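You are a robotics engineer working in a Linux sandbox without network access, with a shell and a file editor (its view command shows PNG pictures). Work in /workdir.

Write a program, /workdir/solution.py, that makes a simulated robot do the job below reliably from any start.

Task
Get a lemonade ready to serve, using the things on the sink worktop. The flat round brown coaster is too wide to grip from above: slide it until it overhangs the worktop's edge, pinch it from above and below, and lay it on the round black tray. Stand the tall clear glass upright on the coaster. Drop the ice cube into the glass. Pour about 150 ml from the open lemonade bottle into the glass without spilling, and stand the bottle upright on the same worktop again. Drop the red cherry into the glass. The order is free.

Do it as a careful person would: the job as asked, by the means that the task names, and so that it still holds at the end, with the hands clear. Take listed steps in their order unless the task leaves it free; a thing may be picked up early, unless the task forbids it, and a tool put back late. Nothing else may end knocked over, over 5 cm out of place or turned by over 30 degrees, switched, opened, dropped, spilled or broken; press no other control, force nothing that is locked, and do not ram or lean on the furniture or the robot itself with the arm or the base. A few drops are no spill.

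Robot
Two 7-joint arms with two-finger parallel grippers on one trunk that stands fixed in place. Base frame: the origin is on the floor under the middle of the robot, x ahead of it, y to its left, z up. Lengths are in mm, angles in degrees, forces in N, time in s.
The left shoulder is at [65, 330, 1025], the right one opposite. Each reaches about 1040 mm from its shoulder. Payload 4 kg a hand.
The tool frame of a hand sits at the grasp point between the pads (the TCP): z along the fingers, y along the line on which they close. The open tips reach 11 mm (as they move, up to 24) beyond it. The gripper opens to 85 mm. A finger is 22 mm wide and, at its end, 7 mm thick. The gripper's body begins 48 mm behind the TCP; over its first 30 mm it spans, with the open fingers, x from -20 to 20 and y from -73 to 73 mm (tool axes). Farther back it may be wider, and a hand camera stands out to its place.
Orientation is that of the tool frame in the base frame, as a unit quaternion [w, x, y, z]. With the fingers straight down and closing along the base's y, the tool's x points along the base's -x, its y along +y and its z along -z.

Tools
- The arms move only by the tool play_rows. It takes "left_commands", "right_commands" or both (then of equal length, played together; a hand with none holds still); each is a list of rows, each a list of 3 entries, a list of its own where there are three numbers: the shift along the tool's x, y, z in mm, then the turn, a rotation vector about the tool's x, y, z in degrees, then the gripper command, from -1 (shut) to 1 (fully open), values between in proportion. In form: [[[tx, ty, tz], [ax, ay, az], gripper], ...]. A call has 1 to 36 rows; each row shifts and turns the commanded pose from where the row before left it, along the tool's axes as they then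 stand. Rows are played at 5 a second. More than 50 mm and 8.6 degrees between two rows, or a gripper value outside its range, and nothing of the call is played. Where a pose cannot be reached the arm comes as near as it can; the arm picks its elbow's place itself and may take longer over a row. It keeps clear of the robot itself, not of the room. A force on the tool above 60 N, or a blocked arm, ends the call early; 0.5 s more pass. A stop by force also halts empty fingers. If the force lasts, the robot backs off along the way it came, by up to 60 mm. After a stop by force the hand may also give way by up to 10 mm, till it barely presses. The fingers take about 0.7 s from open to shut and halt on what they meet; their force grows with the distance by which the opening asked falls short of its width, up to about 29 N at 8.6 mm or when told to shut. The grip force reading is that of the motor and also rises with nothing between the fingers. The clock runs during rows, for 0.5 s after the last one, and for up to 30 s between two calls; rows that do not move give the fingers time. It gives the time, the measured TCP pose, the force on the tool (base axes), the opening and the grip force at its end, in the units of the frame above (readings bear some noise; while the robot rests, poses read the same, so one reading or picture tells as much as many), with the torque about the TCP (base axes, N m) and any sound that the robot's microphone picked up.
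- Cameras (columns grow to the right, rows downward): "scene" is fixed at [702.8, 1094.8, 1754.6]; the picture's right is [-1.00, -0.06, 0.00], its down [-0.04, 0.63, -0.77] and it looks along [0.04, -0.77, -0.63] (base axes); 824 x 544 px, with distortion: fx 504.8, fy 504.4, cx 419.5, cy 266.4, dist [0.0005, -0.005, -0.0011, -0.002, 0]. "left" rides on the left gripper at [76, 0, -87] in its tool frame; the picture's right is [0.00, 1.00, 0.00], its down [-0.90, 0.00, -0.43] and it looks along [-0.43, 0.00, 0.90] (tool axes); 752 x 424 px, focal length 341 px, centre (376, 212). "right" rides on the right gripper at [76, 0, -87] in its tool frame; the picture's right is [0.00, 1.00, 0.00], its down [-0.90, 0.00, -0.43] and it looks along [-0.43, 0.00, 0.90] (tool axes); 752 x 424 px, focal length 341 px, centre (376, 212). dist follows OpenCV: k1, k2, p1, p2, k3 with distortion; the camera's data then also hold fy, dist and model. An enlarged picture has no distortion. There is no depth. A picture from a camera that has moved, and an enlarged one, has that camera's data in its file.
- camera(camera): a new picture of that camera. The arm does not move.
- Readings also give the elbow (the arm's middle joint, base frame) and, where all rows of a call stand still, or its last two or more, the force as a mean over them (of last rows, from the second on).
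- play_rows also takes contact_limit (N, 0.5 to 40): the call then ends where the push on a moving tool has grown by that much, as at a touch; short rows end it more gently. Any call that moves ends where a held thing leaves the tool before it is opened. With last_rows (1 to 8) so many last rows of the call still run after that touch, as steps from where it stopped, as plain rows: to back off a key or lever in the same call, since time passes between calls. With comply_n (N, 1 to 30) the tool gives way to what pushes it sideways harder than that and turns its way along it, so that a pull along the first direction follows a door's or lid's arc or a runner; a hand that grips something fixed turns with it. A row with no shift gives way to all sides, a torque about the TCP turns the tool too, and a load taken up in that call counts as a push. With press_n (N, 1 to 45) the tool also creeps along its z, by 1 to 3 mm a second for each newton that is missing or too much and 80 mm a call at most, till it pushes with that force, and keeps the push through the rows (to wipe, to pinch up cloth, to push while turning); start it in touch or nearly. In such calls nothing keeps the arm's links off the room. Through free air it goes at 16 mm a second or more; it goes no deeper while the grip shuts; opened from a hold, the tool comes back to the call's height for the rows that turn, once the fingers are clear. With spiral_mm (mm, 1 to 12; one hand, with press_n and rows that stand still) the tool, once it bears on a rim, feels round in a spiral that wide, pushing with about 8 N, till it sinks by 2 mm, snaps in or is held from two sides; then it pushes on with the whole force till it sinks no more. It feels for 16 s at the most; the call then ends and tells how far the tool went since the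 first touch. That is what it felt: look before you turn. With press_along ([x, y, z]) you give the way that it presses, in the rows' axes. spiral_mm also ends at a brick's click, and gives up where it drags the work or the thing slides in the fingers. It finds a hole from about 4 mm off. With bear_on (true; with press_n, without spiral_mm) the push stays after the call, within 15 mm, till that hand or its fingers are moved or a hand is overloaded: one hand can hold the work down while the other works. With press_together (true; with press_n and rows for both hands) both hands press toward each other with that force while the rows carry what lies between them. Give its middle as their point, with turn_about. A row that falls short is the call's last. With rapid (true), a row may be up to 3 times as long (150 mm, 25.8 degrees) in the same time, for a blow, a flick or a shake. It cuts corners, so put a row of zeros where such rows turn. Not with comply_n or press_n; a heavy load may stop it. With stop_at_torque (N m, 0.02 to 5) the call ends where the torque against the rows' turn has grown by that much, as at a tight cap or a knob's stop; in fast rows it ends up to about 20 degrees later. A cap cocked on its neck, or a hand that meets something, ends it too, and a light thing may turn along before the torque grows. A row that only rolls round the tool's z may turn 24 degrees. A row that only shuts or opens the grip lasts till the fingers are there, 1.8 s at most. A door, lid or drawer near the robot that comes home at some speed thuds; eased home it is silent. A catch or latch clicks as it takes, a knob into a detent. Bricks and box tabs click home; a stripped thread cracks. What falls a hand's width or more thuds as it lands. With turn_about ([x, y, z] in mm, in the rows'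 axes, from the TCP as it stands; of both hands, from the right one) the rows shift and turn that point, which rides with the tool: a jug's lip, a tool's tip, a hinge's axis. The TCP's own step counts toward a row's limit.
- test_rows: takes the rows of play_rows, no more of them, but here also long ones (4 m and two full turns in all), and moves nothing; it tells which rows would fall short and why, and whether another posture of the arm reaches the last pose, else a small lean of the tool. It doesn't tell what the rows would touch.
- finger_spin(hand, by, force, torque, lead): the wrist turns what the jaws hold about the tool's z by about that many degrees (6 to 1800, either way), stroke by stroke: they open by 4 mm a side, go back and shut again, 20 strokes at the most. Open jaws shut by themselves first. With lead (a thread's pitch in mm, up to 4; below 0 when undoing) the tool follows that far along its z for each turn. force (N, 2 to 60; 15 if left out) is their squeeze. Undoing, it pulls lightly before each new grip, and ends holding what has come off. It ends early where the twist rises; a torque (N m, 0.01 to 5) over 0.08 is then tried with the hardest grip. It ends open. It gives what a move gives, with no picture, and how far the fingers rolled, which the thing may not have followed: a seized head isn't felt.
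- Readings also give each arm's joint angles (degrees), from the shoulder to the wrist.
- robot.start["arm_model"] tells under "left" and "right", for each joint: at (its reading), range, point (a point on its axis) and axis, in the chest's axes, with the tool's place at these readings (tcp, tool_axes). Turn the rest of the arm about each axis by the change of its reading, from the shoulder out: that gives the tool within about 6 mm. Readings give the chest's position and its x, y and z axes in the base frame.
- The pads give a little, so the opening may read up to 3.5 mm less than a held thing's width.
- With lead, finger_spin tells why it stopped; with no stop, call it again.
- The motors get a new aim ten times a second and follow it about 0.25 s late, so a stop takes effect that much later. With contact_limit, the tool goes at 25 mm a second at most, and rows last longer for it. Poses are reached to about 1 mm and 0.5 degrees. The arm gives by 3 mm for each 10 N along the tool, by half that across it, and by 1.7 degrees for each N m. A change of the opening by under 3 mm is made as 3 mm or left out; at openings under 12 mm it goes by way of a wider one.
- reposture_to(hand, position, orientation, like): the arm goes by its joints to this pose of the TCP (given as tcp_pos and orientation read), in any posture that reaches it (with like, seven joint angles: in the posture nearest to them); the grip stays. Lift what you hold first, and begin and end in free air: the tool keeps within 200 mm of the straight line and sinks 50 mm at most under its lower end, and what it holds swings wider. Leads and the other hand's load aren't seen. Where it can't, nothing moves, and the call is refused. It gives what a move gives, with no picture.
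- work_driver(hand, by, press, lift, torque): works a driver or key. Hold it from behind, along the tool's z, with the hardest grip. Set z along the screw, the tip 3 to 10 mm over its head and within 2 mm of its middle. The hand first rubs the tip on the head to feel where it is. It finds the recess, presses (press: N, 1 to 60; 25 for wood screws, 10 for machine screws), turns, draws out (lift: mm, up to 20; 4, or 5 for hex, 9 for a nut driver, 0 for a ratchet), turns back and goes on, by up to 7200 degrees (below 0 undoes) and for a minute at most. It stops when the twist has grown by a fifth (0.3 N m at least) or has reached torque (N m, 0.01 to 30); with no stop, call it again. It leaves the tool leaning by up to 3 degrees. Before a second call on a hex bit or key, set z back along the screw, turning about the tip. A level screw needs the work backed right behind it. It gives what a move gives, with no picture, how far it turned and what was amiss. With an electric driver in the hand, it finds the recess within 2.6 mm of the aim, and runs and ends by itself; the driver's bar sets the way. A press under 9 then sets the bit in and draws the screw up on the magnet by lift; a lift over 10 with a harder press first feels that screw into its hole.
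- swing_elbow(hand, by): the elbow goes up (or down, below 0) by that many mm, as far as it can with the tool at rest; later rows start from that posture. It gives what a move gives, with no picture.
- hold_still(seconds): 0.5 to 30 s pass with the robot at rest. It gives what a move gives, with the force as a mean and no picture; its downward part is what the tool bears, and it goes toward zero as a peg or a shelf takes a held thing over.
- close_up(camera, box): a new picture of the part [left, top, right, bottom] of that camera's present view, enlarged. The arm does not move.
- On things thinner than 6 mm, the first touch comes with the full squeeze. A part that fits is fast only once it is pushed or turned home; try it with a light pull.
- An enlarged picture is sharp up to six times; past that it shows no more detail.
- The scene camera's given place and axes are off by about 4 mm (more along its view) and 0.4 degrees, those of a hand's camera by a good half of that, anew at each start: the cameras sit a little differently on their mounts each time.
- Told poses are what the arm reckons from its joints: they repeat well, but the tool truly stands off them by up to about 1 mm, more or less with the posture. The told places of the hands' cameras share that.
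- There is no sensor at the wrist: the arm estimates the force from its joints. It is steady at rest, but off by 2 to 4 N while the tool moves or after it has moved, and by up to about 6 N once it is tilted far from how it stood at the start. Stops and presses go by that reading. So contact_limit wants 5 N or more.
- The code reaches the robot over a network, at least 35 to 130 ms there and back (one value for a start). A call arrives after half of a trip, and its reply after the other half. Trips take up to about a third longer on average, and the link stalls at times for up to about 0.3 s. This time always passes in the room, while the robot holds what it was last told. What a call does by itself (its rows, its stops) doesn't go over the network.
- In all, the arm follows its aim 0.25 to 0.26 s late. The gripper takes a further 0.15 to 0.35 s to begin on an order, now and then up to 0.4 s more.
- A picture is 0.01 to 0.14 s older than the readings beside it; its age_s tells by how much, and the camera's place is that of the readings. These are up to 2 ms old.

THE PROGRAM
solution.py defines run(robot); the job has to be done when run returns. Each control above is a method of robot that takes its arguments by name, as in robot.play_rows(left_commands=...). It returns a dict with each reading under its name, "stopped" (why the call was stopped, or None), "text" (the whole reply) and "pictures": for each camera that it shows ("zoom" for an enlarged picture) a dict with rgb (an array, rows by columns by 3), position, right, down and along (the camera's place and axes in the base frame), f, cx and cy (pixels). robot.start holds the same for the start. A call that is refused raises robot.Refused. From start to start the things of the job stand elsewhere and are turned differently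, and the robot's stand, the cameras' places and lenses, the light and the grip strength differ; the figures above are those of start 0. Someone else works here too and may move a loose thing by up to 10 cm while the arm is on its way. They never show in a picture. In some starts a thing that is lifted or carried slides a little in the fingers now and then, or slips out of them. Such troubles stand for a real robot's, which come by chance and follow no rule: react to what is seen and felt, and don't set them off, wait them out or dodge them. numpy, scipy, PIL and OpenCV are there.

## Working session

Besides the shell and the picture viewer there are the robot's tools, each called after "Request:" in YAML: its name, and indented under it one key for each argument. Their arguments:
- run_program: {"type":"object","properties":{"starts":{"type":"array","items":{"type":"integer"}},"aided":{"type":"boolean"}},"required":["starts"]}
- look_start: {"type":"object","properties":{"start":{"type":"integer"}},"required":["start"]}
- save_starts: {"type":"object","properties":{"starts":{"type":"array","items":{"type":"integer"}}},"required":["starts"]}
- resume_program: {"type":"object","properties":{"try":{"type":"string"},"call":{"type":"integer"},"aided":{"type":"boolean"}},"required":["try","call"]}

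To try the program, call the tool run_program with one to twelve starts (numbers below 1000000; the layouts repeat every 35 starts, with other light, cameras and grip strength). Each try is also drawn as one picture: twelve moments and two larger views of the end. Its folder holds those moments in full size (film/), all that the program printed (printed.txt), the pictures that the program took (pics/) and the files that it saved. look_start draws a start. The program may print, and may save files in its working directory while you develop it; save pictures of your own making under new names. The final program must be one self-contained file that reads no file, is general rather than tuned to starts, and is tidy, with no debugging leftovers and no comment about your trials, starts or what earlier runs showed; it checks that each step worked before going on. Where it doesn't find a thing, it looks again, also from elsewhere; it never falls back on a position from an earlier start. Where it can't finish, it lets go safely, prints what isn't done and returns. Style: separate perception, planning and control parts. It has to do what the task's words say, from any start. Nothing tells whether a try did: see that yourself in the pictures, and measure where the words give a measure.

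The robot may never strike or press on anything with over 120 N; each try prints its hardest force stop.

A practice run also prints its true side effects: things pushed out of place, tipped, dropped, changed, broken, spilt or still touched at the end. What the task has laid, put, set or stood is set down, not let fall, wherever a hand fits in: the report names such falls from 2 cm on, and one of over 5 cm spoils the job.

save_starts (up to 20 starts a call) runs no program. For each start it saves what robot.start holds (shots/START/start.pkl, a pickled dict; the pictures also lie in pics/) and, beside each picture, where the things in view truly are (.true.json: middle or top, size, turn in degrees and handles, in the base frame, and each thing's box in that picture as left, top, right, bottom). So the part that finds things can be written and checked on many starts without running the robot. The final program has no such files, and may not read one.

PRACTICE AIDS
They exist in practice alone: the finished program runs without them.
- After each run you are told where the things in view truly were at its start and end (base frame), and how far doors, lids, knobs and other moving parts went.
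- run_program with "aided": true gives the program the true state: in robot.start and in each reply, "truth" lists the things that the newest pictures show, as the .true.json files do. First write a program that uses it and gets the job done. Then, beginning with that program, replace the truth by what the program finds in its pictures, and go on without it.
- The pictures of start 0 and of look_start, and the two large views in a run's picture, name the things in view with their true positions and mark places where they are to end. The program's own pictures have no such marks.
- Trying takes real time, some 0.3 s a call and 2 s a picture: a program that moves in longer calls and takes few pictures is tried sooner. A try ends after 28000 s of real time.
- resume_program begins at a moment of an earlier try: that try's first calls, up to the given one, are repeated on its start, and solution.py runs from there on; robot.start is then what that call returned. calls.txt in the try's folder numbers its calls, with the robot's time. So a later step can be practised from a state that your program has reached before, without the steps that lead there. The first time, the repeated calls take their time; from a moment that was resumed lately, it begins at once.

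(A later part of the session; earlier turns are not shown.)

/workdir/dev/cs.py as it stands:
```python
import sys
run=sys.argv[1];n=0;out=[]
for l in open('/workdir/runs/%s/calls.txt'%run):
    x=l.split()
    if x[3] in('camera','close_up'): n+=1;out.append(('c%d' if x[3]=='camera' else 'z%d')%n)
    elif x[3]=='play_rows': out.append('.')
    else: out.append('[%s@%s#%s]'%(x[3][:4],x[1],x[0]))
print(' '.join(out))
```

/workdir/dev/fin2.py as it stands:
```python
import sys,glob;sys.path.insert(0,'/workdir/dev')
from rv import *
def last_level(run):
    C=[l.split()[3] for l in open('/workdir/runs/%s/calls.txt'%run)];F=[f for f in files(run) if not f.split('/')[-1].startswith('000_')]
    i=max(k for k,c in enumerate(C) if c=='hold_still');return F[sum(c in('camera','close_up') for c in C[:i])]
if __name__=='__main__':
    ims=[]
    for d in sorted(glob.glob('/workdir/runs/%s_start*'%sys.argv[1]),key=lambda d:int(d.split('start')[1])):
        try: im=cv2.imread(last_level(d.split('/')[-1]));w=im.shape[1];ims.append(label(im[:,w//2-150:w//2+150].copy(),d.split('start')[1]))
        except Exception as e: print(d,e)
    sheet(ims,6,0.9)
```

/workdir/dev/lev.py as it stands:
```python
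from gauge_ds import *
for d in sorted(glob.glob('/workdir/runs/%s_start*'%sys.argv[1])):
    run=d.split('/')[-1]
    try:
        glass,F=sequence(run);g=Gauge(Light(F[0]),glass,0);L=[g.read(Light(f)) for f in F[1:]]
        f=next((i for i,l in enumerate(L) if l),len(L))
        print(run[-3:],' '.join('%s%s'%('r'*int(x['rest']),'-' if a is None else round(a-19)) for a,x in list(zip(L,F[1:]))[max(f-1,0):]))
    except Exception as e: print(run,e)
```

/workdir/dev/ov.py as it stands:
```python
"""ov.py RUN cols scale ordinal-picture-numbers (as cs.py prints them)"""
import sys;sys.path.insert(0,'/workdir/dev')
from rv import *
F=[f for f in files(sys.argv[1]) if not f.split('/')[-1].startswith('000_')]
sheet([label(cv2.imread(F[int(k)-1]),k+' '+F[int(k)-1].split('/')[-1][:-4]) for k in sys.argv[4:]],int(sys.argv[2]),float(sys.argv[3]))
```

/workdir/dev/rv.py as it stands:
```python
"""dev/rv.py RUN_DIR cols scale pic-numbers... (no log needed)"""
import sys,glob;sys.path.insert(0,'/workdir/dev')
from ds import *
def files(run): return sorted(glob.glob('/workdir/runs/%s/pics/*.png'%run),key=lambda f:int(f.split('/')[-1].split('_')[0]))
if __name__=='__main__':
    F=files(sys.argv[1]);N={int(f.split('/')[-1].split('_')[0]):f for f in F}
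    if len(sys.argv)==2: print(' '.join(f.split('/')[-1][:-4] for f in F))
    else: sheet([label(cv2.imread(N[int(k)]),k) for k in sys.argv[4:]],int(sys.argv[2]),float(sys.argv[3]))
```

Request:
run_program:
  starts: [266,267,268,269,270,271,272,273,274,275,276,277]

```text
start 266: the program ran to its end; ended at 476 s after 378 calls; force stops 0; side effects: none; picture: runs/049_start266/film.png
truly, at the start (base frame, mm): coaster middle [621.0, -270.0, 913.0], turned -93.0 degrees; round tray middle [720.0, 50.0, 922.0], turned 180.0 degrees; tall glass middle [806.0, -328.0, 985.0], turned -97.0 degrees; ice cube middle [569.0, 324.0, 922.0], turned -161.0 degrees; lemonade bottle middle [719.0, 519.0, 1026.0], turned -140.0 degrees; right sink unit worktop top [788.0, 90.0, 910.0], turned -90.0 degrees; cocktail cherry middle [560.0, -130.0, 919.0], turned 180.0 degrees
truly, at the end (base frame, mm): coaster middle [722.0, 55.0, 917.0], turned -28.0 degrees; round tray middle [720.0, 50.0, 922.0], turned 180.0 degrees; tall glass middle [722.0, 57.0, 995.0], turned -53.0 degrees; lemonade bottle middle [720.0, 517.0, 1026.0], turned -141.0 degrees; right sink unit worktop top [788.0, 90.0, 910.0], turned -90.0 degrees; lid middle [850.0, 400.0, 918.0], turned 180.0 degrees
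truly, parts that move: spray bottle trigger turns from 0 (shut) to 20 (open) degrees: -0 at the start, -0 to -0 on the way, -0 at the end; sink unit cupboard door turns from 0 (shut) to 94 (open) degrees: 0 at the start, 0 to 0 on the way, 0 at the end
The lemonade is ready.

start 267: the program ran to its end; ended at 450 s after 353 calls; force stops 0; side effects: none; picture: runs/049_start267/film.png
truly, at the start (base frame, mm): coaster middle [635.0, -520.0, 913.0], turned 96.0 degrees; round tray middle [820.0, -50.0, 922.0], turned 180.0 degrees; tall glass middle [885.0, -288.0, 985.0], turned 179.0 degrees; ice cube middle [655.0, 263.0, 922.0], turned 18.0 degrees; lemonade bottle middle [944.0, 216.0, 1026.0], turned 56.0 degrees; right sink unit worktop top [888.0, -9.0, 910.0], turned -90.0 degrees; cocktail cherry middle [660.0, -230.0, 919.0], turned -180.0 degrees
truly, at the end (base frame, mm): coaster middle [820.0, -47.0, 917.0], turned 112.0 degrees; round tray middle [820.0, -50.0, 922.0], turned -180.0 degrees; tall glass middle [820.0, -42.0, 995.0], turned -164.0 degrees; lemonade bottle middle [945.0, 216.0, 1026.0], turned 56.0 degrees; right sink unit worktop top [888.0, -9.0, 910.0], turned -90.0 degrees; lid middle [950.0, 300.0, 918.0], turned -180.0 degrees; washing-up liquid middle [1098.0, 91.0, 1022.0], turned -100.0 degrees
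truly, parts that move: spray bottle trigger turns from 0 (shut) to 20 (open) degrees: -0 at the start, -0 to -0 on the way, -0 at the end; sink unit cupboard door turns from 0 (shut) to 94 (open) degrees: 0 at the start, 0 to 0 on the way, 0 at the end
The lemonade is ready.

start 268: the program ran to its end; ended at 547 s after 408 calls; force stops 0; side effects: none; picture: runs/049_start268/film.png
truly, at the start (base frame, mm): coaster middle [780.0, -370.0, 913.0], turned 38.0 degrees; round tray middle [720.0, 0.0, 922.0], turned 180.0 degrees; tall glass middle [968.0, -298.0, 985.0], turned -161.0 degrees; ice cube middle [765.0, 324.0, 922.0], turned -132.0 degrees; lemonade bottle middle [661.0, 454.0, 1026.0], turned 122.0 degrees; right sink unit worktop top [788.0, 40.0, 910.0], turned -90.0 degrees; cocktail cherry middle [560.0, -180.0, 919.0], turned 180.0 degrees
truly, at the end (base frame, mm): coaster middle [730.0, 8.0, 917.0], turned 24.0 degrees; round tray middle [720.0, 0.0, 922.0], turned 180.0 degrees; tall glass middle [731.0, 12.0, 995.0], turned -153.0 degrees; lemonade bottle middle [663.0, 452.0, 1026.0], turned 107.0 degrees; right sink unit worktop top [788.0, 40.0, 910.0], turned -90.0 degrees; lid middle [850.0, 350.0, 918.0], turned 180.0 degrees
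truly, parts that move: spray bottle trigger turns from 0 (shut) to 20 (open) degrees: -0 at the start, -0 to -0 on the way, -0 at the end
While trying to stand the glass on the coaster: the glass is not in sight.
The lemonade is ready.

start 269: the program ran to its end; ended at 470 s after 363 calls; force stops 0; side effects: none; picture: runs/049_start269/film.png
truly, at the start (base frame, mm): coaster middle [758.0, -129.0, 913.0], turned 66.0 degrees; round tray middle [720.0, 150.0, 922.0], turned 180.0 degrees; tall glass middle [771.0, -313.0, 985.0], turned -55.0 degrees; ice cube middle [759.0, 362.0, 922.0], turned 142.0 degrees; lemonade bottle middle [870.0, 386.0, 1026.0], turned 139.0 degrees; right sink unit worktop top [788.0, 190.0, 910.0], turned -90.0 degrees; cocktail cherry middle [560.0, -30.0, 919.0], turned 180.0 degrees
truly, at the end (base frame, mm): coaster middle [719.0, 152.0, 917.0], turned 117.0 degrees; round tray middle [720.0, 150.0, 922.0], turned 180.0 degrees; tall glass middle [720.0, 152.0, 995.0], turned 11.0 degrees; lemonade bottle middle [868.0, 385.0, 1026.0], turned 139.0 degrees; right sink unit worktop top [788.0, 190.0, 910.0], turned -90.0 degrees; lid middle [850.0, 500.0, 918.0], turned 180.0 degrees; washing-up liquid middle [998.0, 290.0, 1022.0], turned -100.0 degrees; spray bottle trigger middle [1006.0, 22.0, 1135.0], turned to -0.0 degrees (shut 0.0, open 20.0)
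truly, parts that move: spray bottle trigger turns from 0 (shut) to 20 (open) degrees: -0 at the start, -0 to -0 on the way, -0 at the end; sink unit cupboard door turns from 0 (shut) to 94 (open) degrees: 0 at the start, 0 to 0 on the way, 0 at the end
The lemonade is ready.

start 270: the program ran to its end; ended at 499 s after 406 calls; force stops 0; side effects: none; picture: runs/049_start270/film.png
truly, at the start (base frame, mm): coaster middle [668.0, -340.0, 913.0], turned -2.0 degrees; round tray middle [770.0, 100.0, 922.0], turned 180.0 degrees; tall glass middle [887.0, -266.0, 985.0], turned -63.0 degrees; ice cube middle [563.0, 315.0, 922.0], turned 15.0 degrees; lemonade bottle middle [738.0, 487.0, 1026.0], turned 37.0 degrees; right sink unit worktop top [838.0, 140.0, 910.0], turned -90.0 degrees; cocktail cherry middle [610.0, -80.0, 919.0], turned 180.0 degrees
truly, at the end (base frame, mm): coaster middle [775.0, 101.0, 917.0], turned -6.0 degrees; round tray middle [770.0, 100.0, 922.0], turned 180.0 degrees; tall glass middle [776.0, 103.0, 995.0], turned -48.0 degrees; lemonade bottle middle [739.0, 486.0, 1026.0], turned 42.0 degrees; right sink unit worktop top [838.0, 140.0, 910.0], turned -90.0 degrees; lid middle [900.0, 450.0, 918.0], turned 180.0 degrees
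truly, parts that move: spray bottle trigger turns from 0 (shut) to 20 (open) degrees: -0 at the start, -0 to -0 on the way, -0 at the end; sink unit cupboard door turns from 0 (shut) to 94 (open) degrees: 0 at the start, 0 to 0 on the way, 0 at the end
While trying to stand the glass on the coaster: the glass is not in sight.
The lemonade is ready.

start 271: the program ran to its end; ended at 552 s after 419 calls; force stops 0; side effects: none; picture: runs/049_start271/film.png
truly, at the start (base frame, mm): coaster middle [407.0, -810.0, 913.0], turned -140.0 degrees; round tray middle [580.0, -509.0, 922.0], turned 135.0 degrees; tall glass middle [355.0, -950.0, 985.0], turned -44.0 degrees; ice cube middle [607.0, -235.0, 922.0], turned 102.0 degrees; lemonade bottle middle [800.0, -316.0, 1026.0], turned -103.0 degrees; right sink unit worktop top [657.0, -528.0, 910.0], turned -135.0 degrees; cocktail cherry middle [339.0, -523.0, 919.0], turned 135.0 degrees
truly, at the end (base frame, mm): coaster middle [584.0, -507.0, 917.0], turned -93.0 degrees; round tray middle [580.0, -509.0, 922.0], turned 135.0 degrees; tall glass middle [586.0, -507.0, 995.0], turned 22.0 degrees; lemonade bottle middle [796.0, -314.0, 1026.0], turned -103.0 degrees; right sink unit worktop top [657.0, -528.0, 910.0], turned -135.0 degrees; lid middle [919.0, -354.0, 918.0], turned 135.0 degrees; washing-up liquid middle [876.0, -606.0, 1022.0], turned -145.0 degrees
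truly, parts that move: spray bottle trigger turns from 0 (shut) to 20 (open) degrees: -0 at the start, -0 to -0 on the way, -0 at the end; sink unit cupboard door turns from 0 (shut) to 94 (open) degrees: 0 at the start, 0 to 0 on the way, 0 at the end
The lemonade is ready.

start 272: the program ran to its end; ended at 570 s after 407 calls; force stops 0; side effects: none; picture: runs/049_start272/film.png
truly, at the start (base frame, mm): coaster middle [717.0, -257.0, 913.0], turned 176.0 degrees; round tray middle [720.0, 150.0, 922.0], turned 180.0 degrees; tall glass middle [764.0, -136.0, 985.0], turned 1.0 degrees; ice cube middle [781.0, 419.0, 922.0], turned 116.0 degrees; lemonade bottle middle [619.0, 602.0, 1026.0], turned -28.0 degrees; right sink unit worktop top [788.0, 191.0, 910.0], turned -90.0 degrees; cocktail cherry middle [560.0, -30.0, 919.0], turned -180.0 degrees
truly, at the end (base frame, mm): coaster middle [726.0, 142.0, 917.0], turned 163.0 degrees; round tray middle [720.0, 150.0, 922.0], turned -180.0 degrees; tall glass middle [726.0, 140.0, 995.0], turned 7.0 degrees; lemonade bottle middle [614.0, 604.0, 1026.0], turned -38.0 degrees; right sink unit worktop top [788.0, 191.0, 910.0], turned -90.0 degrees; lid middle [850.0, 500.0, 918.0], turned -180.0 degrees
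truly, parts that move: spray bottle trigger turns from 0 (shut) to 20 (open) degrees: -0 at the start, -0 to -0 on the way, -0 at the end
While trying to lay the coaster on the tray: the left hand has no way to go on.
While trying to lay the coaster on the tray: the left hand has no way to go on.
While trying to lay the coaster on the tray: the left hand has no way to go on.
While trying to lay the coaster on the tray: the left hand has no way to go on.
While trying to lay the coaster on the tray: the left hand has no way to go on.
While trying to lay the coaster on the tray: the left hand has no way to go on.
While trying to lay the coaster on the tray: the left hand has no way to go on.
While trying to lay the coaster on the tray: the left hand has no way to go on.
While trying to lay the coaster on the tray: the left hand has no way to go on.
While trying to lay the coaster on the tray: the left hand has no way to go on.
While trying to lay the coaster on the tray: the left hand has no way to go on.
While trying to lay the coaster on the tray: the left hand has no way to go on.
While trying to drop the ice into the glass: the fingers shut to 0 mm and did not hold the ice.
While trying to drop the ice into the glass: the ice or something near it is not where it was.
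The lemonade is ready.

start 273: the program ran to its end; ended at 478 s after 368 calls; force stops 0; side effects: none; picture: runs/049_start273/film.png
truly, at the start (base frame, mm): coaster middle [660.0, -407.0, 913.0], turned -118.0 degrees; round tray middle [770.0, 0.0, 922.0], turned 180.0 degrees; tall glass middle [732.0, -284.0, 985.0], turned 98.0 degrees; ice cube middle [761.0, 373.0, 922.0], turned 60.0 degrees; lemonade bottle middle [613.0, 320.0, 1026.0], turned 104.0 degrees; right sink unit worktop top [838.0, 40.0, 910.0], turned -90.0 degrees; cocktail cherry middle [610.0, -180.0, 919.0], turned 180.0 degrees
truly, at the end (base frame, mm): coaster middle [771.0, 6.0, 917.0], turned -123.0 degrees; round tray middle [770.0, 0.0, 922.0], turned 180.0 degrees; tall glass middle [768.0, 7.0, 995.0], turned 149.0 degrees; lemonade bottle middle [612.0, 319.0, 1026.0], turned 107.0 degrees; right sink unit worktop top [838.0, 40.0, 910.0], turned -90.0 degrees; lid middle [900.0, 350.0, 918.0], turned 180.0 degrees
truly, parts that move: spray bottle trigger turns from 0 (shut) to 20 (open) degrees: -0 at the start, -0 to -0 on the way, -0 at the end; sink unit cupboard door turns from 0 (shut) to 94 (open) degrees: 0 at the start, 0 to 0 on the way, 0 at the end
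The lemonade is ready.

start 274: the program ran to its end; ended at 522 s after 390 calls; force stops 0; side effects: none; picture: runs/049_start274/film.png
truly, at the start (base frame, mm): coaster middle [635.0, -285.0, 913.0], turned 19.0 degrees; round tray middle [720.0, 100.0, 922.0], turned 180.0 degrees; tall glass middle [855.0, -259.0, 985.0], turned -81.0 degrees; ice cube middle [686.0, 351.0, 922.0], turned 6.0 degrees; lemonade bottle middle [535.0, 403.0, 1026.0], turned -11.0 degrees; right sink unit worktop top [788.0, 140.0, 910.0], turned -90.0 degrees; cocktail cherry middle [560.0, -80.0, 919.0], turned 180.0 degrees
truly, at the end (base frame, mm): coaster middle [720.0, 103.0, 917.0], turned 27.0 degrees; round tray middle [720.0, 100.0, 922.0], turned 180.0 degrees; tall glass middle [719.0, 106.0, 995.0], turned -47.0 degrees; lemonade bottle middle [535.0, 402.0, 1026.0], turned -17.0 degrees; right sink unit worktop top [788.0, 140.0, 910.0], turned -90.0 degrees
truly, parts that move: spray bottle trigger turns from 0 (shut) to 20 (open) degrees: -0 at the start, -0 to -0 on the way, -0 at the end
While trying to drop the cherry into the glass: the fingers shut to 16 mm and did not hold the cherry.
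While trying to drop the cherry into the glass: the cherry or something near it is not where it was.
The lemonade is ready.

start 275: the program ran to its end; ended at 483 s after 379 calls; force stops 0; side effects: none; picture: runs/049_start275/film.png
truly, at the start (base frame, mm): coaster middle [794.0, -289.0, 913.0], turned -57.0 degrees; round tray middle [720.0, 0.0, 922.0], turned 180.0 degrees; tall glass middle [628.0, -425.0, 985.0], turned 169.0 degrees; ice cube middle [539.0, 231.0, 922.0], turned 0.0 degrees; lemonade bottle middle [699.0, 344.0, 1026.0], turned 111.0 degrees; right sink unit worktop top [788.0, 40.0, 910.0], turned -90.0 degrees; cocktail cherry middle [560.0, -180.0, 919.0], turned 180.0 degrees
truly, at the end (base frame, mm): coaster middle [724.0, 0.0, 917.0], turned -68.0 degrees; round tray middle [720.0, 0.0, 922.0], turned 180.0 degrees; tall glass middle [719.0, 0.0, 995.0], turned 160.0 degrees; lemonade bottle middle [695.0, 342.0, 1026.0], turned 40.0 degrees; right sink unit worktop top [788.0, 40.0, 910.0], turned -90.0 degrees; lid middle [850.0, 350.0, 918.0], turned 180.0 degrees
truly, parts that move: spray bottle trigger turns from 0 (shut) to 20 (open) degrees: -0 at the start, -0 to -0 on the way, -0 at the end; sink unit cupboard door turns from 0 (shut) to 94 (open) degrees: 0 at the start, 0 to 0 on the way, 0 at the end
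While trying to drop the ice into the glass: the ice or something near it is not where it was.
The lemonade is ready.

start 276: the program ran to its end; ended at 507 s after 383 calls; force stops 0; side effects: none; picture: runs/049_start276/film.png
truly, at the start (base frame, mm): coaster middle [558.0, -341.0, 913.0], turned 15.0 degrees; round tray middle [720.0, 50.0, 922.0], turned 180.0 degrees; tall glass middle [921.0, -336.0, 985.0], turned -173.0 degrees; ice cube middle [764.0, 382.0, 922.0], turned 78.0 degrees; lemonade bottle middle [746.0, 490.0, 1026.0], turned -162.0 degrees; right sink unit worktop top [788.0, 90.0, 910.0], turned -90.0 degrees; cocktail cherry middle [560.0, -130.0, 919.0], turned 180.0 degrees; lid middle [850.0, 400.0, 918.0], turned 180.0 degrees
truly, at the end (base frame, mm): coaster middle [721.0, 48.0, 917.0], turned 21.0 degrees; round tray middle [720.0, 50.0, 922.0], turned 180.0 degrees; tall glass middle [722.0, 49.0, 995.0], turned -143.0 degrees; lemonade bottle middle [747.0, 489.0, 1026.0], turned -162.0 degrees; right sink unit worktop top [788.0, 90.0, 910.0], turned -90.0 degrees; lid middle [850.0, 400.0, 918.0], turned 180.0 degrees
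truly, parts that move: spray bottle trigger turns from 0 (shut) to 20 (open) degrees: -0 at the start, -0 to -0 on the way, -0 at the end; sink unit cupboard door turns from 0 (shut) to 94 (open) degrees: 0 at the start, 0 to 0 on the way, 0 at the end
The lemonade is ready.

start 277: the program ran to its end; ended at 465 s after 379 calls; force stops 0; side effects: none; picture: runs/049_start277/film.png
truly, at the start (base frame, mm): coaster middle [620.0, -307.0, 913.0], turned 135.0 degrees; round tray middle [720.0, 50.0, 922.0], turned 180.0 degrees; tall glass middle [636.0, -449.0, 985.0], turned 151.0 degrees; ice cube middle [522.0, 352.0, 922.0], turned -121.0 degrees; lemonade bottle middle [807.0, 551.0, 1026.0], turned -133.0 degrees; right sink unit worktop top [788.0, 90.0, 910.0], turned -90.0 degrees; cocktail cherry middle [560.0, -130.0, 919.0], turned 180.0 degrees
truly, at the end (base frame, mm): coaster middle [720.0, 51.0, 917.0], turned 131.0 degrees; round tray middle [720.0, 50.0, 922.0], turned 180.0 degrees; tall glass middle [720.0, 53.0, 995.0], turned 147.0 degrees; lemonade bottle middle [806.0, 550.0, 1026.0], turned -133.0 degrees; right sink unit worktop top [788.0, 90.0, 910.0], turned -90.0 degrees; lid middle [850.0, 400.0, 918.0], turned 180.0 degrees
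truly, parts that move: spray bottle trigger turns from 0 (shut) to 20 (open) degrees: -0 at the start, -0 to -0 on the way, -0 at the end; sink unit cupboard door turns from 0 (shut) to 94 (open) degrees: 0 at the start, 0 to 0 on the way, 0 at the end; tap lever turns from 0 (shut) to 40 (open) degrees: -0 at the start, -0 to -0 on the way, -0 at the end
The lemonade is ready.
```

```bash
cd /workdir; export OMP_NUM_THREADS=1 OPENBLAS_NUM_THREADS=1; (cd dev; python lev.py 049); python dev/fin2.py 049; python dev/cs.py 049_start272 | cut -c380-1500; cat src/50_job.py; grep -n "def pinches" -A52 src/34*
```

```text
266 - 16 25 29 28 47 64 74 84 98 111 123 133 138 141 145 152 r156
267 - 16 16 25 44 62 69 78 102 111 121 128 138 143 149 r154
268 - 23 24 24 49 66 72 83 94 106 121 133 137 142 146 150 r155
269 - -4 18 35 50 63 73 84 98 109 124 136 143 149 151 157 r164
270 - 18 22 23 35 52 68 78 88 100 114 123 135 141 146 147 151 r157
271 - -8 12 31 49 55 71 86 87 104 118 131 138 145 147 154 r157
272 - 10 18 39 53 61 69 94 103 112 122 136 143 147 r149
273 - 28 33 35 30 42 62 72 81 93 104 117 131 141 r147
274 - 29 27 28 44 60 78 89 98 108 119 133 147 r150
275 - -1 6 29 50 69 76 84 94 104 122 136 143 147 r150
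276 - -6 2 27 44 56 64 83 92 103 118 131 138 143 149 155 r155
277 - 46 13 23 47 61 77 87 97 109 117 129 138 145 151 r155
@114.6#51] . [test@119.3#53] c20 z21 . [repo@130.7#57] . [test@133.2#59] c22 z23 . [repo@149.0#63] [test@149.2#64] . [test@153.2#66] c24 z25 . c26 z27 . c28 z29 . . . . . c30 z31 [test@170.8#82] . [repo@185.4#84] . [test@187.5#86] c32 z33 . . . . . . . [repo@212.9#96] . [repo@222.1#98] . [test@224.0#100] c34 z35 . c36 z37 . . . . . [test@241.9#111] . [test@243.3#113] c38 z39 [test@248.2#116] . [test@249.4#118] c40 z41 . c42 z43 . . . [test@259.8#127] . . c44 z45 z46 . c47 z48 . . . z49 c50 z51 [test@278.5#142] . [test@284.3#144] . [test@289.3#146] c52 z53 . c54 z55 . . . . . [test@301.0#157] . . c56 z57 z58 . c59 z60 . . . z61 c62 z63 [test@320.0#172] . . [repo@339.6#175] . [test@341.4#177] c64 z65 . . . [test@348.1#183] . . c66 z67 . . . . c68 z69 [test@364.4#194] . [repo@378.5#196] . [test@380.4#198] c70 z71 . c72 z73 . c74 z75 . c76 z77 . c78 z79 . . [test@390.4#215] . c80 . c81 . c82 . c83 . c84 c85 z86 . c87 . c88 . c89 . c90 . c91 . . . c92 z93 c94 z95 [test@414.1#245] . [repo@435.4#247] [repo@448.6#248] . [test@450.2#250] c96 z97 . c98 z99 . c100 z101 . c102 z103 . c104 z105 . . . . [test@461.4#26


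# ======================================================================
# The job
# ======================================================================

class Changed(Trouble):
    """Something is not where the plan had it, so that a new plan is needed."""


class Blocked(Trouble):
    """There is no plan for a step while the things stand as they do."""

    def __init__(self, name):
        super().__init__(f"no hand can get at the {name}")
        self.name = name


class Lost(Trouble):
    """A thing is not seen where it was looked for."""

    def __init__(self, name):
        super().__init__(f"the {name} is not in sight")
        self.name = name


class Crew:
    """Both hands, with what they know of the room: moves them about and keeps that knowledge fresh."""

    def __init__(self, robot):
        start = robot.start
        self.link = Link(robot)
        self.hands = {side: Hand(self.link, side) for side in SIDES}
        self.arms = {side: Arm(start["arm_model"][side], start["chest position"], start["chest axes"])
                     for side in SIDES}
        self.stations = {side: station(side, self.arms[side]) for side in SIDES}
        self.world, self.setbacks = None, 0

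    def holder(self, name):
        return next((hand for hand in self.hands.values() if hand.hold and hand.hold.name == name), None)

    def planner(self):
        """A planner that takes an idle arm to be at its station."""
        return self.planner_with({side: hand.state if hand.hold else self.stations[side]
                                  for side, hand in self.hands.items()})

    def present_planner(self):
        return self.planner_with({side: hand.state for side, hand in self.hands.items()})

    def planner_with(self, bystanders):
        return Planner(self.arms, self.world, bystanders, float(np.clip(self.setbacks - 1, 0, 4)) / 2)

    def straighten(self, hand):
        """Raises an elbow that has sunk to one side."""
        arm = self.arms[hand.side]
        if arm.swivel(arm.links(hand.posture[None]))[0] > 35:
            hand.raise_elbow()

    def onward(self, hand, *stages, such_that=bool):
        """The best plan that goes on from where the hand is, and that the robot can follow."""
        self.stand_by(OTHER[hand.side])
        self.straighten(hand)
        for plan in self.present_planner().onward(hand.state, *stages)[:6]:
            if hand.can_follow(plan.poses[1:]) and such_that(plan):
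                return plan
        raise Trouble(f"the {hand.side} hand has no way to go on")

    # ---- moving a free hand ----

    def travel(self, plan):
        """Brings a hand to the plan's first pose, in a posture that suits the plan; tells whether there was a way."""
        hand, planner = self.hands[plan.side], self.present_planner()
        hand.move(planner.escape(hand.state, hand.width), STEADY)
        hand.opening = plan.legs[0].opening
        if self.go_directly(hand, plan, planner.SUITABLE) and planner.suits(hand.state, plan):
            return True
        return self.go_with_swing(hand, plan) or self.go_directly(hand, plan, np.inf)

    def go_directly(self, hand, plan, limit):
        way = self.present_planner().direct_way(hand.state, plan, limit)
        if way is None or not hand.can_follow([*way, *plan.poses[1:]]):
            return False
        hand.move(way)
        self.straighten(hand)
        return True

    def go_with_swing(self, hand, plan):
        up, downs = self.present_planner().ways_with_swing(hand.state, plan)
        hand.move(up.poses[1:])
        for down in downs[:4]:
            if hand.swing(down.poses[0], down.postures[0]):
                hand.move(down.poses[1:])
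                self.straighten(hand)
                return True
        return False

    def stand_by(self, side):
        hand, plan = self.hands[side], self.stations[side]
        if not hand.hold and hand.pose.gap(plan.poses[0])[0] > 20 and not self.travel(plan):
            raise Trouble(f"the {side} hand cannot get out of the way")

    def begin(self, plans, what):
        """Brings a hand to the beginning of the first plan that the robot can follow."""
        firsts = list({id(plan.legs[0]): plan.legs[0] for plan in plans}.values())
        for alike in ([plan for plan in plans if plan.legs[0] is leg] for leg in firsts[:5]):
            hand = self.hands[alike[0].side]
            self.stand_by(OTHER[hand.side])
            if self.travel(alike[0]):
                for plan in alike:
                    if hand.can_follow(plan.poses):
                        return plan
        raise Trouble(f"no way was found to {what}")
188:    def pinches(self, plan):
189-        """A level hand takes the overhang by its faces, with the lower finger clear of the worktop."""
190-        place, worktop = self.world.places["coaster"], self.world.worktop
191-        inside = worktop.coordinates(place)[0]
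192-        for slant, roll in itertools.product(range(-50, 51, 10), (90, -90)):
193-            a = np.radians(slant)
194-            short = max(24.0, (inside + 5 + 11 * abs(np.sin(a))) / np.cos(a))
195-            if short < COASTER_RADIUS - 10:
196-                azimuth = worktop.azimuth + slant
197-                pinch = holding(UP * fingertip(0), place + UP * COASTER_THICKNESS / 2 - heading(azimuth) * short,
198-                                aim(azimuth, 0, roll))
199-                before = pinch.backed(45)
200-                yield Leg([before.moved(UP * 120), before, pinch], short / 12 + self.reach_cost(plan.side, place),
201-                          self.PINCH_OPENING, ("coaster",), takes=Hold.of("coaster", place, pinch), looks=1)
202-
203-    def lays(self, plan):
204-        """The coaster is taken up and in over the worktop, and comes down on the tray with its far edge first."""
205-        hold, now, goal = plan.hold, plan.poses[-1], self.world.places["tray"] + UP * TRAY_FLOOR
206-        far_edge = hold.point(heading(hold.azimuth) * COASTER_RADIUS)
207-        for (azimuth, swing), (lift, inward, cost) in itertools.product(
208-                self.azimuths(plan.side, goal, 60, 15), ((80, 60, 0.2), (80, 0, 1.2), (200, 60, 0.5), (200, 0, 1.5))):
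209-            R = turn(heading(azimuth + 90), 40) @ hold.level(azimuth)
210-            down = holding(far_edge, goal + heading(azimuth) * COASTER_RADIUS + UP * 3, R)
211-            raised = now.moved(UP * lift + heading(self.world.worktop.azimuth) * inward)
212-            yield Leg([now.moved(UP * 18), raised, down.moved(UP * (lift - 15) - heading(azimuth) * 50), down],
213-                      swing / 60 + cost, COASTER_THICKNESS, carries=hold)
214-
215-    def lowerings(self, plan):
216-        """The open lower finger takes the coaster's near edge down to the tray and slips out."""
217-        now = plan.poses[-1]
218-        ahead = unit(vec(now.R[:, 2], 0.0))
219-        far_edge = now.place(plan.hold.point(heading(plan.hold.azimuth) * COASTER_RADIUS))
220-        under = np.array([0.0, -np.sign(now.R[2, 1]) * (self.LAY_OPENING / 2 + 7), fingertip(self.LAY_OPENING)])
221-        low = holding(under, vec(far_edge - ahead * 90, self.world.places["tray"][2] + TRAY_FLOOR + 5), now.R)
222-        out = low.moved(-ahead * 20)
223-        yield Leg([low, out, out.moved(-ahead * 40 + UP * 110)], 0.0, self.LAY_OPENING, ("coaster",))
224-
225-    # ---- glass and bottle ----
226-
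227-    def side_grasps(self, name):
228-        place = self.world.places[name]
229-        styles, rise = {"glass": (((10, 88), (25, 98), (40, 115)), 0),
230-                        "bottle": (((0, 100), (12, 100), (20, 100)), 65)}[name]
231-
232-        def stage(plan):
233-            for (azimuth, swing), (pitch, height) in itertools.product(self.azimuths(plan.side, place, 75, 15), styles):
234-                grasp = Pose(place + UP * height, aim(azimuth, pitch))
235-                poses = [grasp.backed(back).moved(UP * rise * share)
236-                         for back, share in ((150, 1), (90, 1), (66, 0.5), (44, 0), (22, 0), (0, 0))]
237-                yield Leg(poses, swing / 60 + pitch / 30 + self.reach_cost(plan.side, place),
238-                          ignore=(name,), takes=Hold.of(name, place, grasp), looks=5)
239-        return stage
240-
```

View /workdir/dev/v.png

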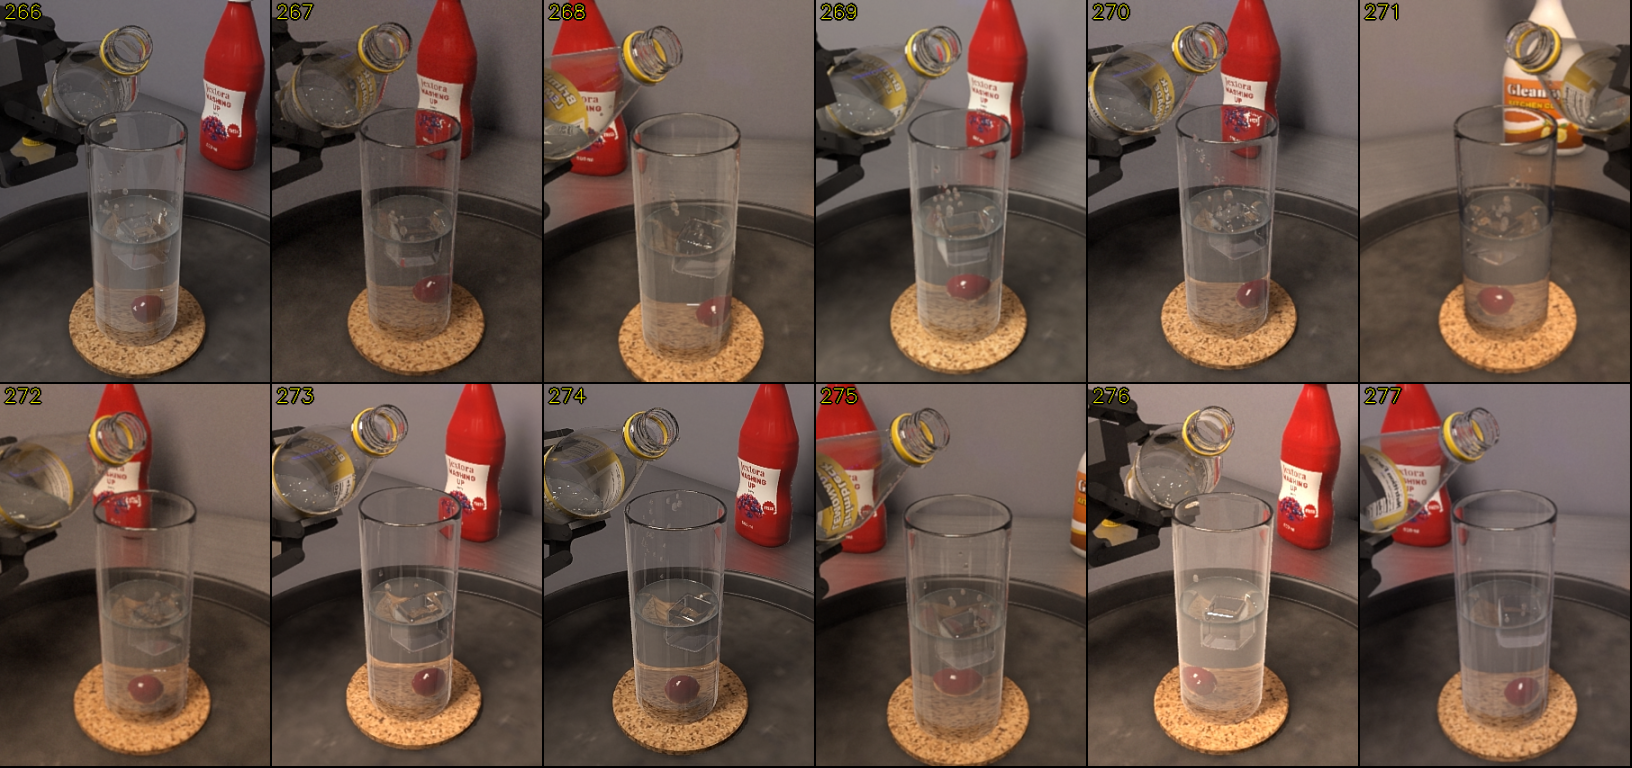

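```bash
cd /workdir; ls dev | tr '\n' ' '; ls *.md dev/*.md dev/*.txt 2>/dev/null; awk '$1>=82 && $1<=98' runs/049_start272/calls.txt | tr '\n' ';'; python dev/ov.py 049_start272 3 0.6 28 30 32 33 64 66; cat src/32_judge.py
```

```text
aid.py build.sh cache cl.py cs.py ds.py ed.py ev.sh exp1.py exp10.py exp2.py exp3.py exp4.py exp5.py exp6.py exp7.py exp8.py exp9.py exp_base.py fin.py fin2.py gauge_ds.py grip_stats.sh lev.py lg.sh lint.py log.py m0.png m1.png m2.png m3.png ml.sh mock.py mon.sh mont.py nolog.py ov.py par.sh pr.sh pv.py replay.py rv.py solution_bench.py solution_final1.py solution_final2.py solution_final3.py solution_run021.py solution_run024.py solution_run035.py summ.py sv.py t_235.py t_235b.py t_cal.py t_cal2.py t_cal3.py t_close.py t_close2.py t_close3.py t_co.py t_crop.py t_crop2.py t_dbg.py t_drag.py t_far.py t_g0.py t_g1.py t_g2.py t_g3.py t_g4.py t_g5.py t_g6.py t_held.py t_held2.py t_ice.py t_ice3.py t_ice4.py t_ice5.py t_ice6.py t_ice7.py t_ice8.py t_ice9.py t_ik.py t_lev.py t_lev2.py t_lv.py t_moment.py t_moves.py t_near.py t_neck.py t_new.py t_new2.py t_ov.py t_pat.py t_plan.py t_prof.py t_rank.py t_rank2.py t_rim.py t_rz.py t_rz2.py t_scene.py t_slide.py t_small.py t_sur.py t_sv1.py t_tour.py truth.py truth_room.py util.py v.png v1.png NOTES.md
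82 170.8 s test_rows;83 174.5 s play_rows;84 185.4 s reposture_to;85 187.4 s play_rows;86 187.5 s test_rows;87 187.5 s camera;88 187.7 s close_up;89 190.2 s play_rows;90 192.2 s play_rows;91 193.5 s play_rows;92 196.5 s play_rows;93 198.1 s play_rows;94 200.3 s play_rows;95 202.8 s play_rows;96 212.9 s reposture_to;97 213.8 s play_rows;98 222.1 s reposture_to;

MARGIN = 6.0    # that the hand keeps from things


@dataclass
class Leg:
    """Poses that a hand passes in straight lines, and what it must keep clear on the way."""
    poses: list
    cost: float = 0.0
    opening: float = OPEN
    ignore: tuple = ()       # things that the hand or its load is meant to touch
    carries: Hold = None
    takes: Hold = None       # what the hand holds after this leg
    looks: int = 2           # how many of the first poses are for looking at the thing to be taken
    margin: float = MARGIN
    tilt: object = None


@dataclass
class Plan:
    """Legs for one hand, one after the other, with the joint angles at their poses."""
    side: str
    poses: tuple = ()
    postures: tuple = ()
    hold: Hold = None
    legs: tuple = ()
    cost: float = 0.0

    @property
    def last_leg(self):
        """The same plan from where its last leg begins."""
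        count = len(self.legs[-1].poses) + 1
        return replace(self, poses=self.poses[-count:], postures=self.postures[-count:])

    def way_along(self, leg):
        return list(self.poses[-1:] or leg.poses[:1]) + leg.poses


class Judge:
    """Tells which legs an arm can follow without touching anything, and ranks them."""

    LINK_RADIUS = 55.0
    STRENGTH = 33.8    # N m that the shoulder can still lift

    def __init__(self, arms, world, bystanders, variety):
        """bystanders: for each arm, the plan that it is taken to follow while the other one moves.
        variety: the most that is added to a leg's cost by chance, so that a plan that failed gives way to others."""
        self.arms, self.world, self.variety = arms, world, variety
        self.bystander = {side: cKDTree(self.bulk(bystanders[OTHER[side]])) for side in SIDES}

    def bulk(self, plan):
        """Points along an arm and along its load, at all poses of a plan."""
        points = list(self.arms[plan.side].links(np.array(plan.postures)))
        if plan.hold:
            axis = plan.hold.point(np.linspace(0 * UP, SHAPES[plan.hold.name][-1][1] * UP, 4))
            points += [pose.place(axis) for pose in plan.poses]
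        return np.vstack(points)

    def gap_to_other_arm(self, side, points):
        return self.bystander[side].query(points, distance_upper_bound=250.0)[0] - self.LINK_RADIUS - 25.0

    def hand_gap(self, side, poses, leg):
        """The least room that hand and load have between these poses; below zero the way is blocked."""
        shape, ignore = hand_points(leg.opening), leg.ignore
        keep = np.where(np.arange(len(shape)) < PAD_POINTS, -1.0, 4.0)
        if leg.carries:
            shape, ignore = np.vstack([shape, leg.carries.points]), ignore + (leg.carries.name,)
            keep = np.r_[keep, np.full(len(leg.carries.points), -8.0)]
        passed = sweep(poses, 20.0, 5.0)
        points = np.array([pose.p for pose in passed])[:, None] + shape @ np.array([pose.R.T for pose in passed])
        if (self.world.gap_to_room(points) < keep).any():
            return -1.0
        gap = self.world.gap_to_things(points, ignore).min() - leg.margin
        if leg.takes:
            shutting = [hand_points(width)[:PAD_POINTS] for width in np.arange(WIDTHS[leg.takes.name], leg.opening, 12)]
            gap = min(gap, self.world.gap_to_things(poses[-1].place(shutting), ignore).min())
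        if gap < 0:
            return gap
        column = gap_to_cylinder(points, self.arms[side].shoulder, 65.0, 70.0)
        return min(gap, column.min(), self.gap_to_other_arm(side, points[::3, ::3]).min())

    def clearance(self, pose, opening):
        """The room that an empty hand has in this pose."""
        points = pose.place(hand_points(opening))
        return min(self.world.gap_to_room(points).min(), self.world.gap_to_things(points).min())

    def arm_gap(self, side, links):
        """The room that elbow and forearm have."""
        forearm = links[:, Arm.ELBOW:Arm.WRIST + 1]
        lowest = forearm - UP * self.LINK_RADIUS / 2
        gap = np.minimum(self.world.gap_to_things(lowest), self.world.gap_to_room(lowest))
        return np.minimum(gap, self.gap_to_other_arm(side, forearm)).min(1) - self.LINK_RADIUS

    def follow(self, side, ways, q, loads=0.0):
        """Tracks ways of equal length from the postures q; gives the postures and a cost for each way."""
        arm, postures = self.arms[side], []
        reached, loads = np.ones(len(ways), bool), np.broadcast_to(loads, len(ways))
        slack, bend, gap, reserve = np.full((4, len(ways)), 99.0)
        for k in range(1, len(ways[0])):
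            ends = [way[k - 1:k + 1] for way in ways]
            count = 1 + int(max(max(distance / 70, angle / 14) for distance, angle in (a.gap(b) for a, b in ends)))
            steps = [a.toward(b, np.arange(1, count + 1) / count) for a, b in ends]
            for i in range(count):
                last = i == count - 1
                q, miss = arm.solve(q, [way[i] for way in steps], 7 if last else 4)
                links = arm.links(q)
                reached &= miss < (2.0 if last else 8.0)
                slack, bend = np.minimum(slack, arm.slack(q)), np.minimum(bend, q[:, 3])
                gap = np.minimum(gap, self.arm_gap(side, links))
                reserve = np.minimum(reserve, self.STRENGTH - arm.moment(links, loads))
            postures.append(q)
        cost = (np.maximum(0, 15 - slack) / 6 + np.maximum(0, 35 - bend) / 10 + np.maximum(0, 25 - gap) / 15
                + np.maximum(0, 2 - reserve) + np.maximum(0, arm.swivel(links) - 40) / 30
                + np.maximum(0, 150 - arm.elbow_height(q)) / 100)
        return np.stack(postures, 1), np.where(reached & (gap > 0) & (reserve > 0), cost, np.inf)

    def appended(self, side, offers):
        """For offers of (plan, leg, cost): the plans with the leg added, where it can be followed."""
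        if offers[0][0].poses:
            q = np.array([plan.postures[-1] for plan, _, _ in offers])
        else:
            q = self.arms[side].postures_for([leg.poses[0] for _, leg, _ in offers])
            offers = offers * (len(q) // len(offers))
        longest = max(len(leg.poses) for _, leg, _ in offers)
        ways = [plan.way_along(leg) + leg.poses[-1:] * (longest - len(leg.poses)) for plan, leg, _ in offers]
        loads = [MASSES.get(leg.carries.name, 0.0) if leg.carries else 0.0 for _, leg, _ in offers]
        postures, costs = self.follow(side, ways, q, loads)
        return [Plan(side, plan.poses + tuple(leg.poses), plan.postures + tuple(angles[:len(leg.poses)]),
                     leg.takes or plan.hold, plan.legs + (leg,), cost + more)
                for (plan, leg, cost), angles, more in zip(offers, postures, costs) if np.isfinite(more)]

    def extend(self, plans, stage, wanted):
        """The plans, each with a leg of this stage added; the likeliest are judged first, till there are enough."""
        offers = sorted(((plan, leg, plan.cost + leg.cost + self.variety * random.random())
                         for plan in plans for leg in stage(plan)), key=lambda offer: offer[2])
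        found, batch = [], []
        for index, (plan, leg, cost) in enumerate(offers, 1):
            gap = self.hand_gap(plan.side, plan.way_along(leg), leg)
            if gap >= 0:
                batch.append((plan, leg, cost + max(0.0, 20 - gap) / 12))
            if batch and (len(batch) == 8 + 2 * wanted or index == len(offers)):
                found, batch = sorted(found + self.appended(plan.side, batch), key=lambda p: p.cost), []
                if len(found) >= wanted and found[0].cost < cost + 1.0:
                    break
        return found[:2 * wanted]

    def search(self, start, *stages):
        """Plans that lead from the start through one leg of each stage; best first."""
        for wanted in (3, 24):
            plans, exhausted = [start], True
            for stage in stages:
                plans = self.extend(plans, stage, wanted)
                exhausted &= len(plans) < wanted
            if plans or exhausted:
                break
        return plans

    def swing_is_clear(self, side, start, goal):
        """Whether the hand stays clear while the joints turn evenly from one posture to another."""
        p, R, _, _ = self.arms[side].forward(start + np.linspace(0, 1, 20)[:, None] * (goal - start))
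        points = p[:, None] + hand_points(OPEN) @ R.transpose(0, 2, 1)
        return min(self.world.gap_to_room(points).min(), self.world.gap_to_things(points).min()) > 20
```

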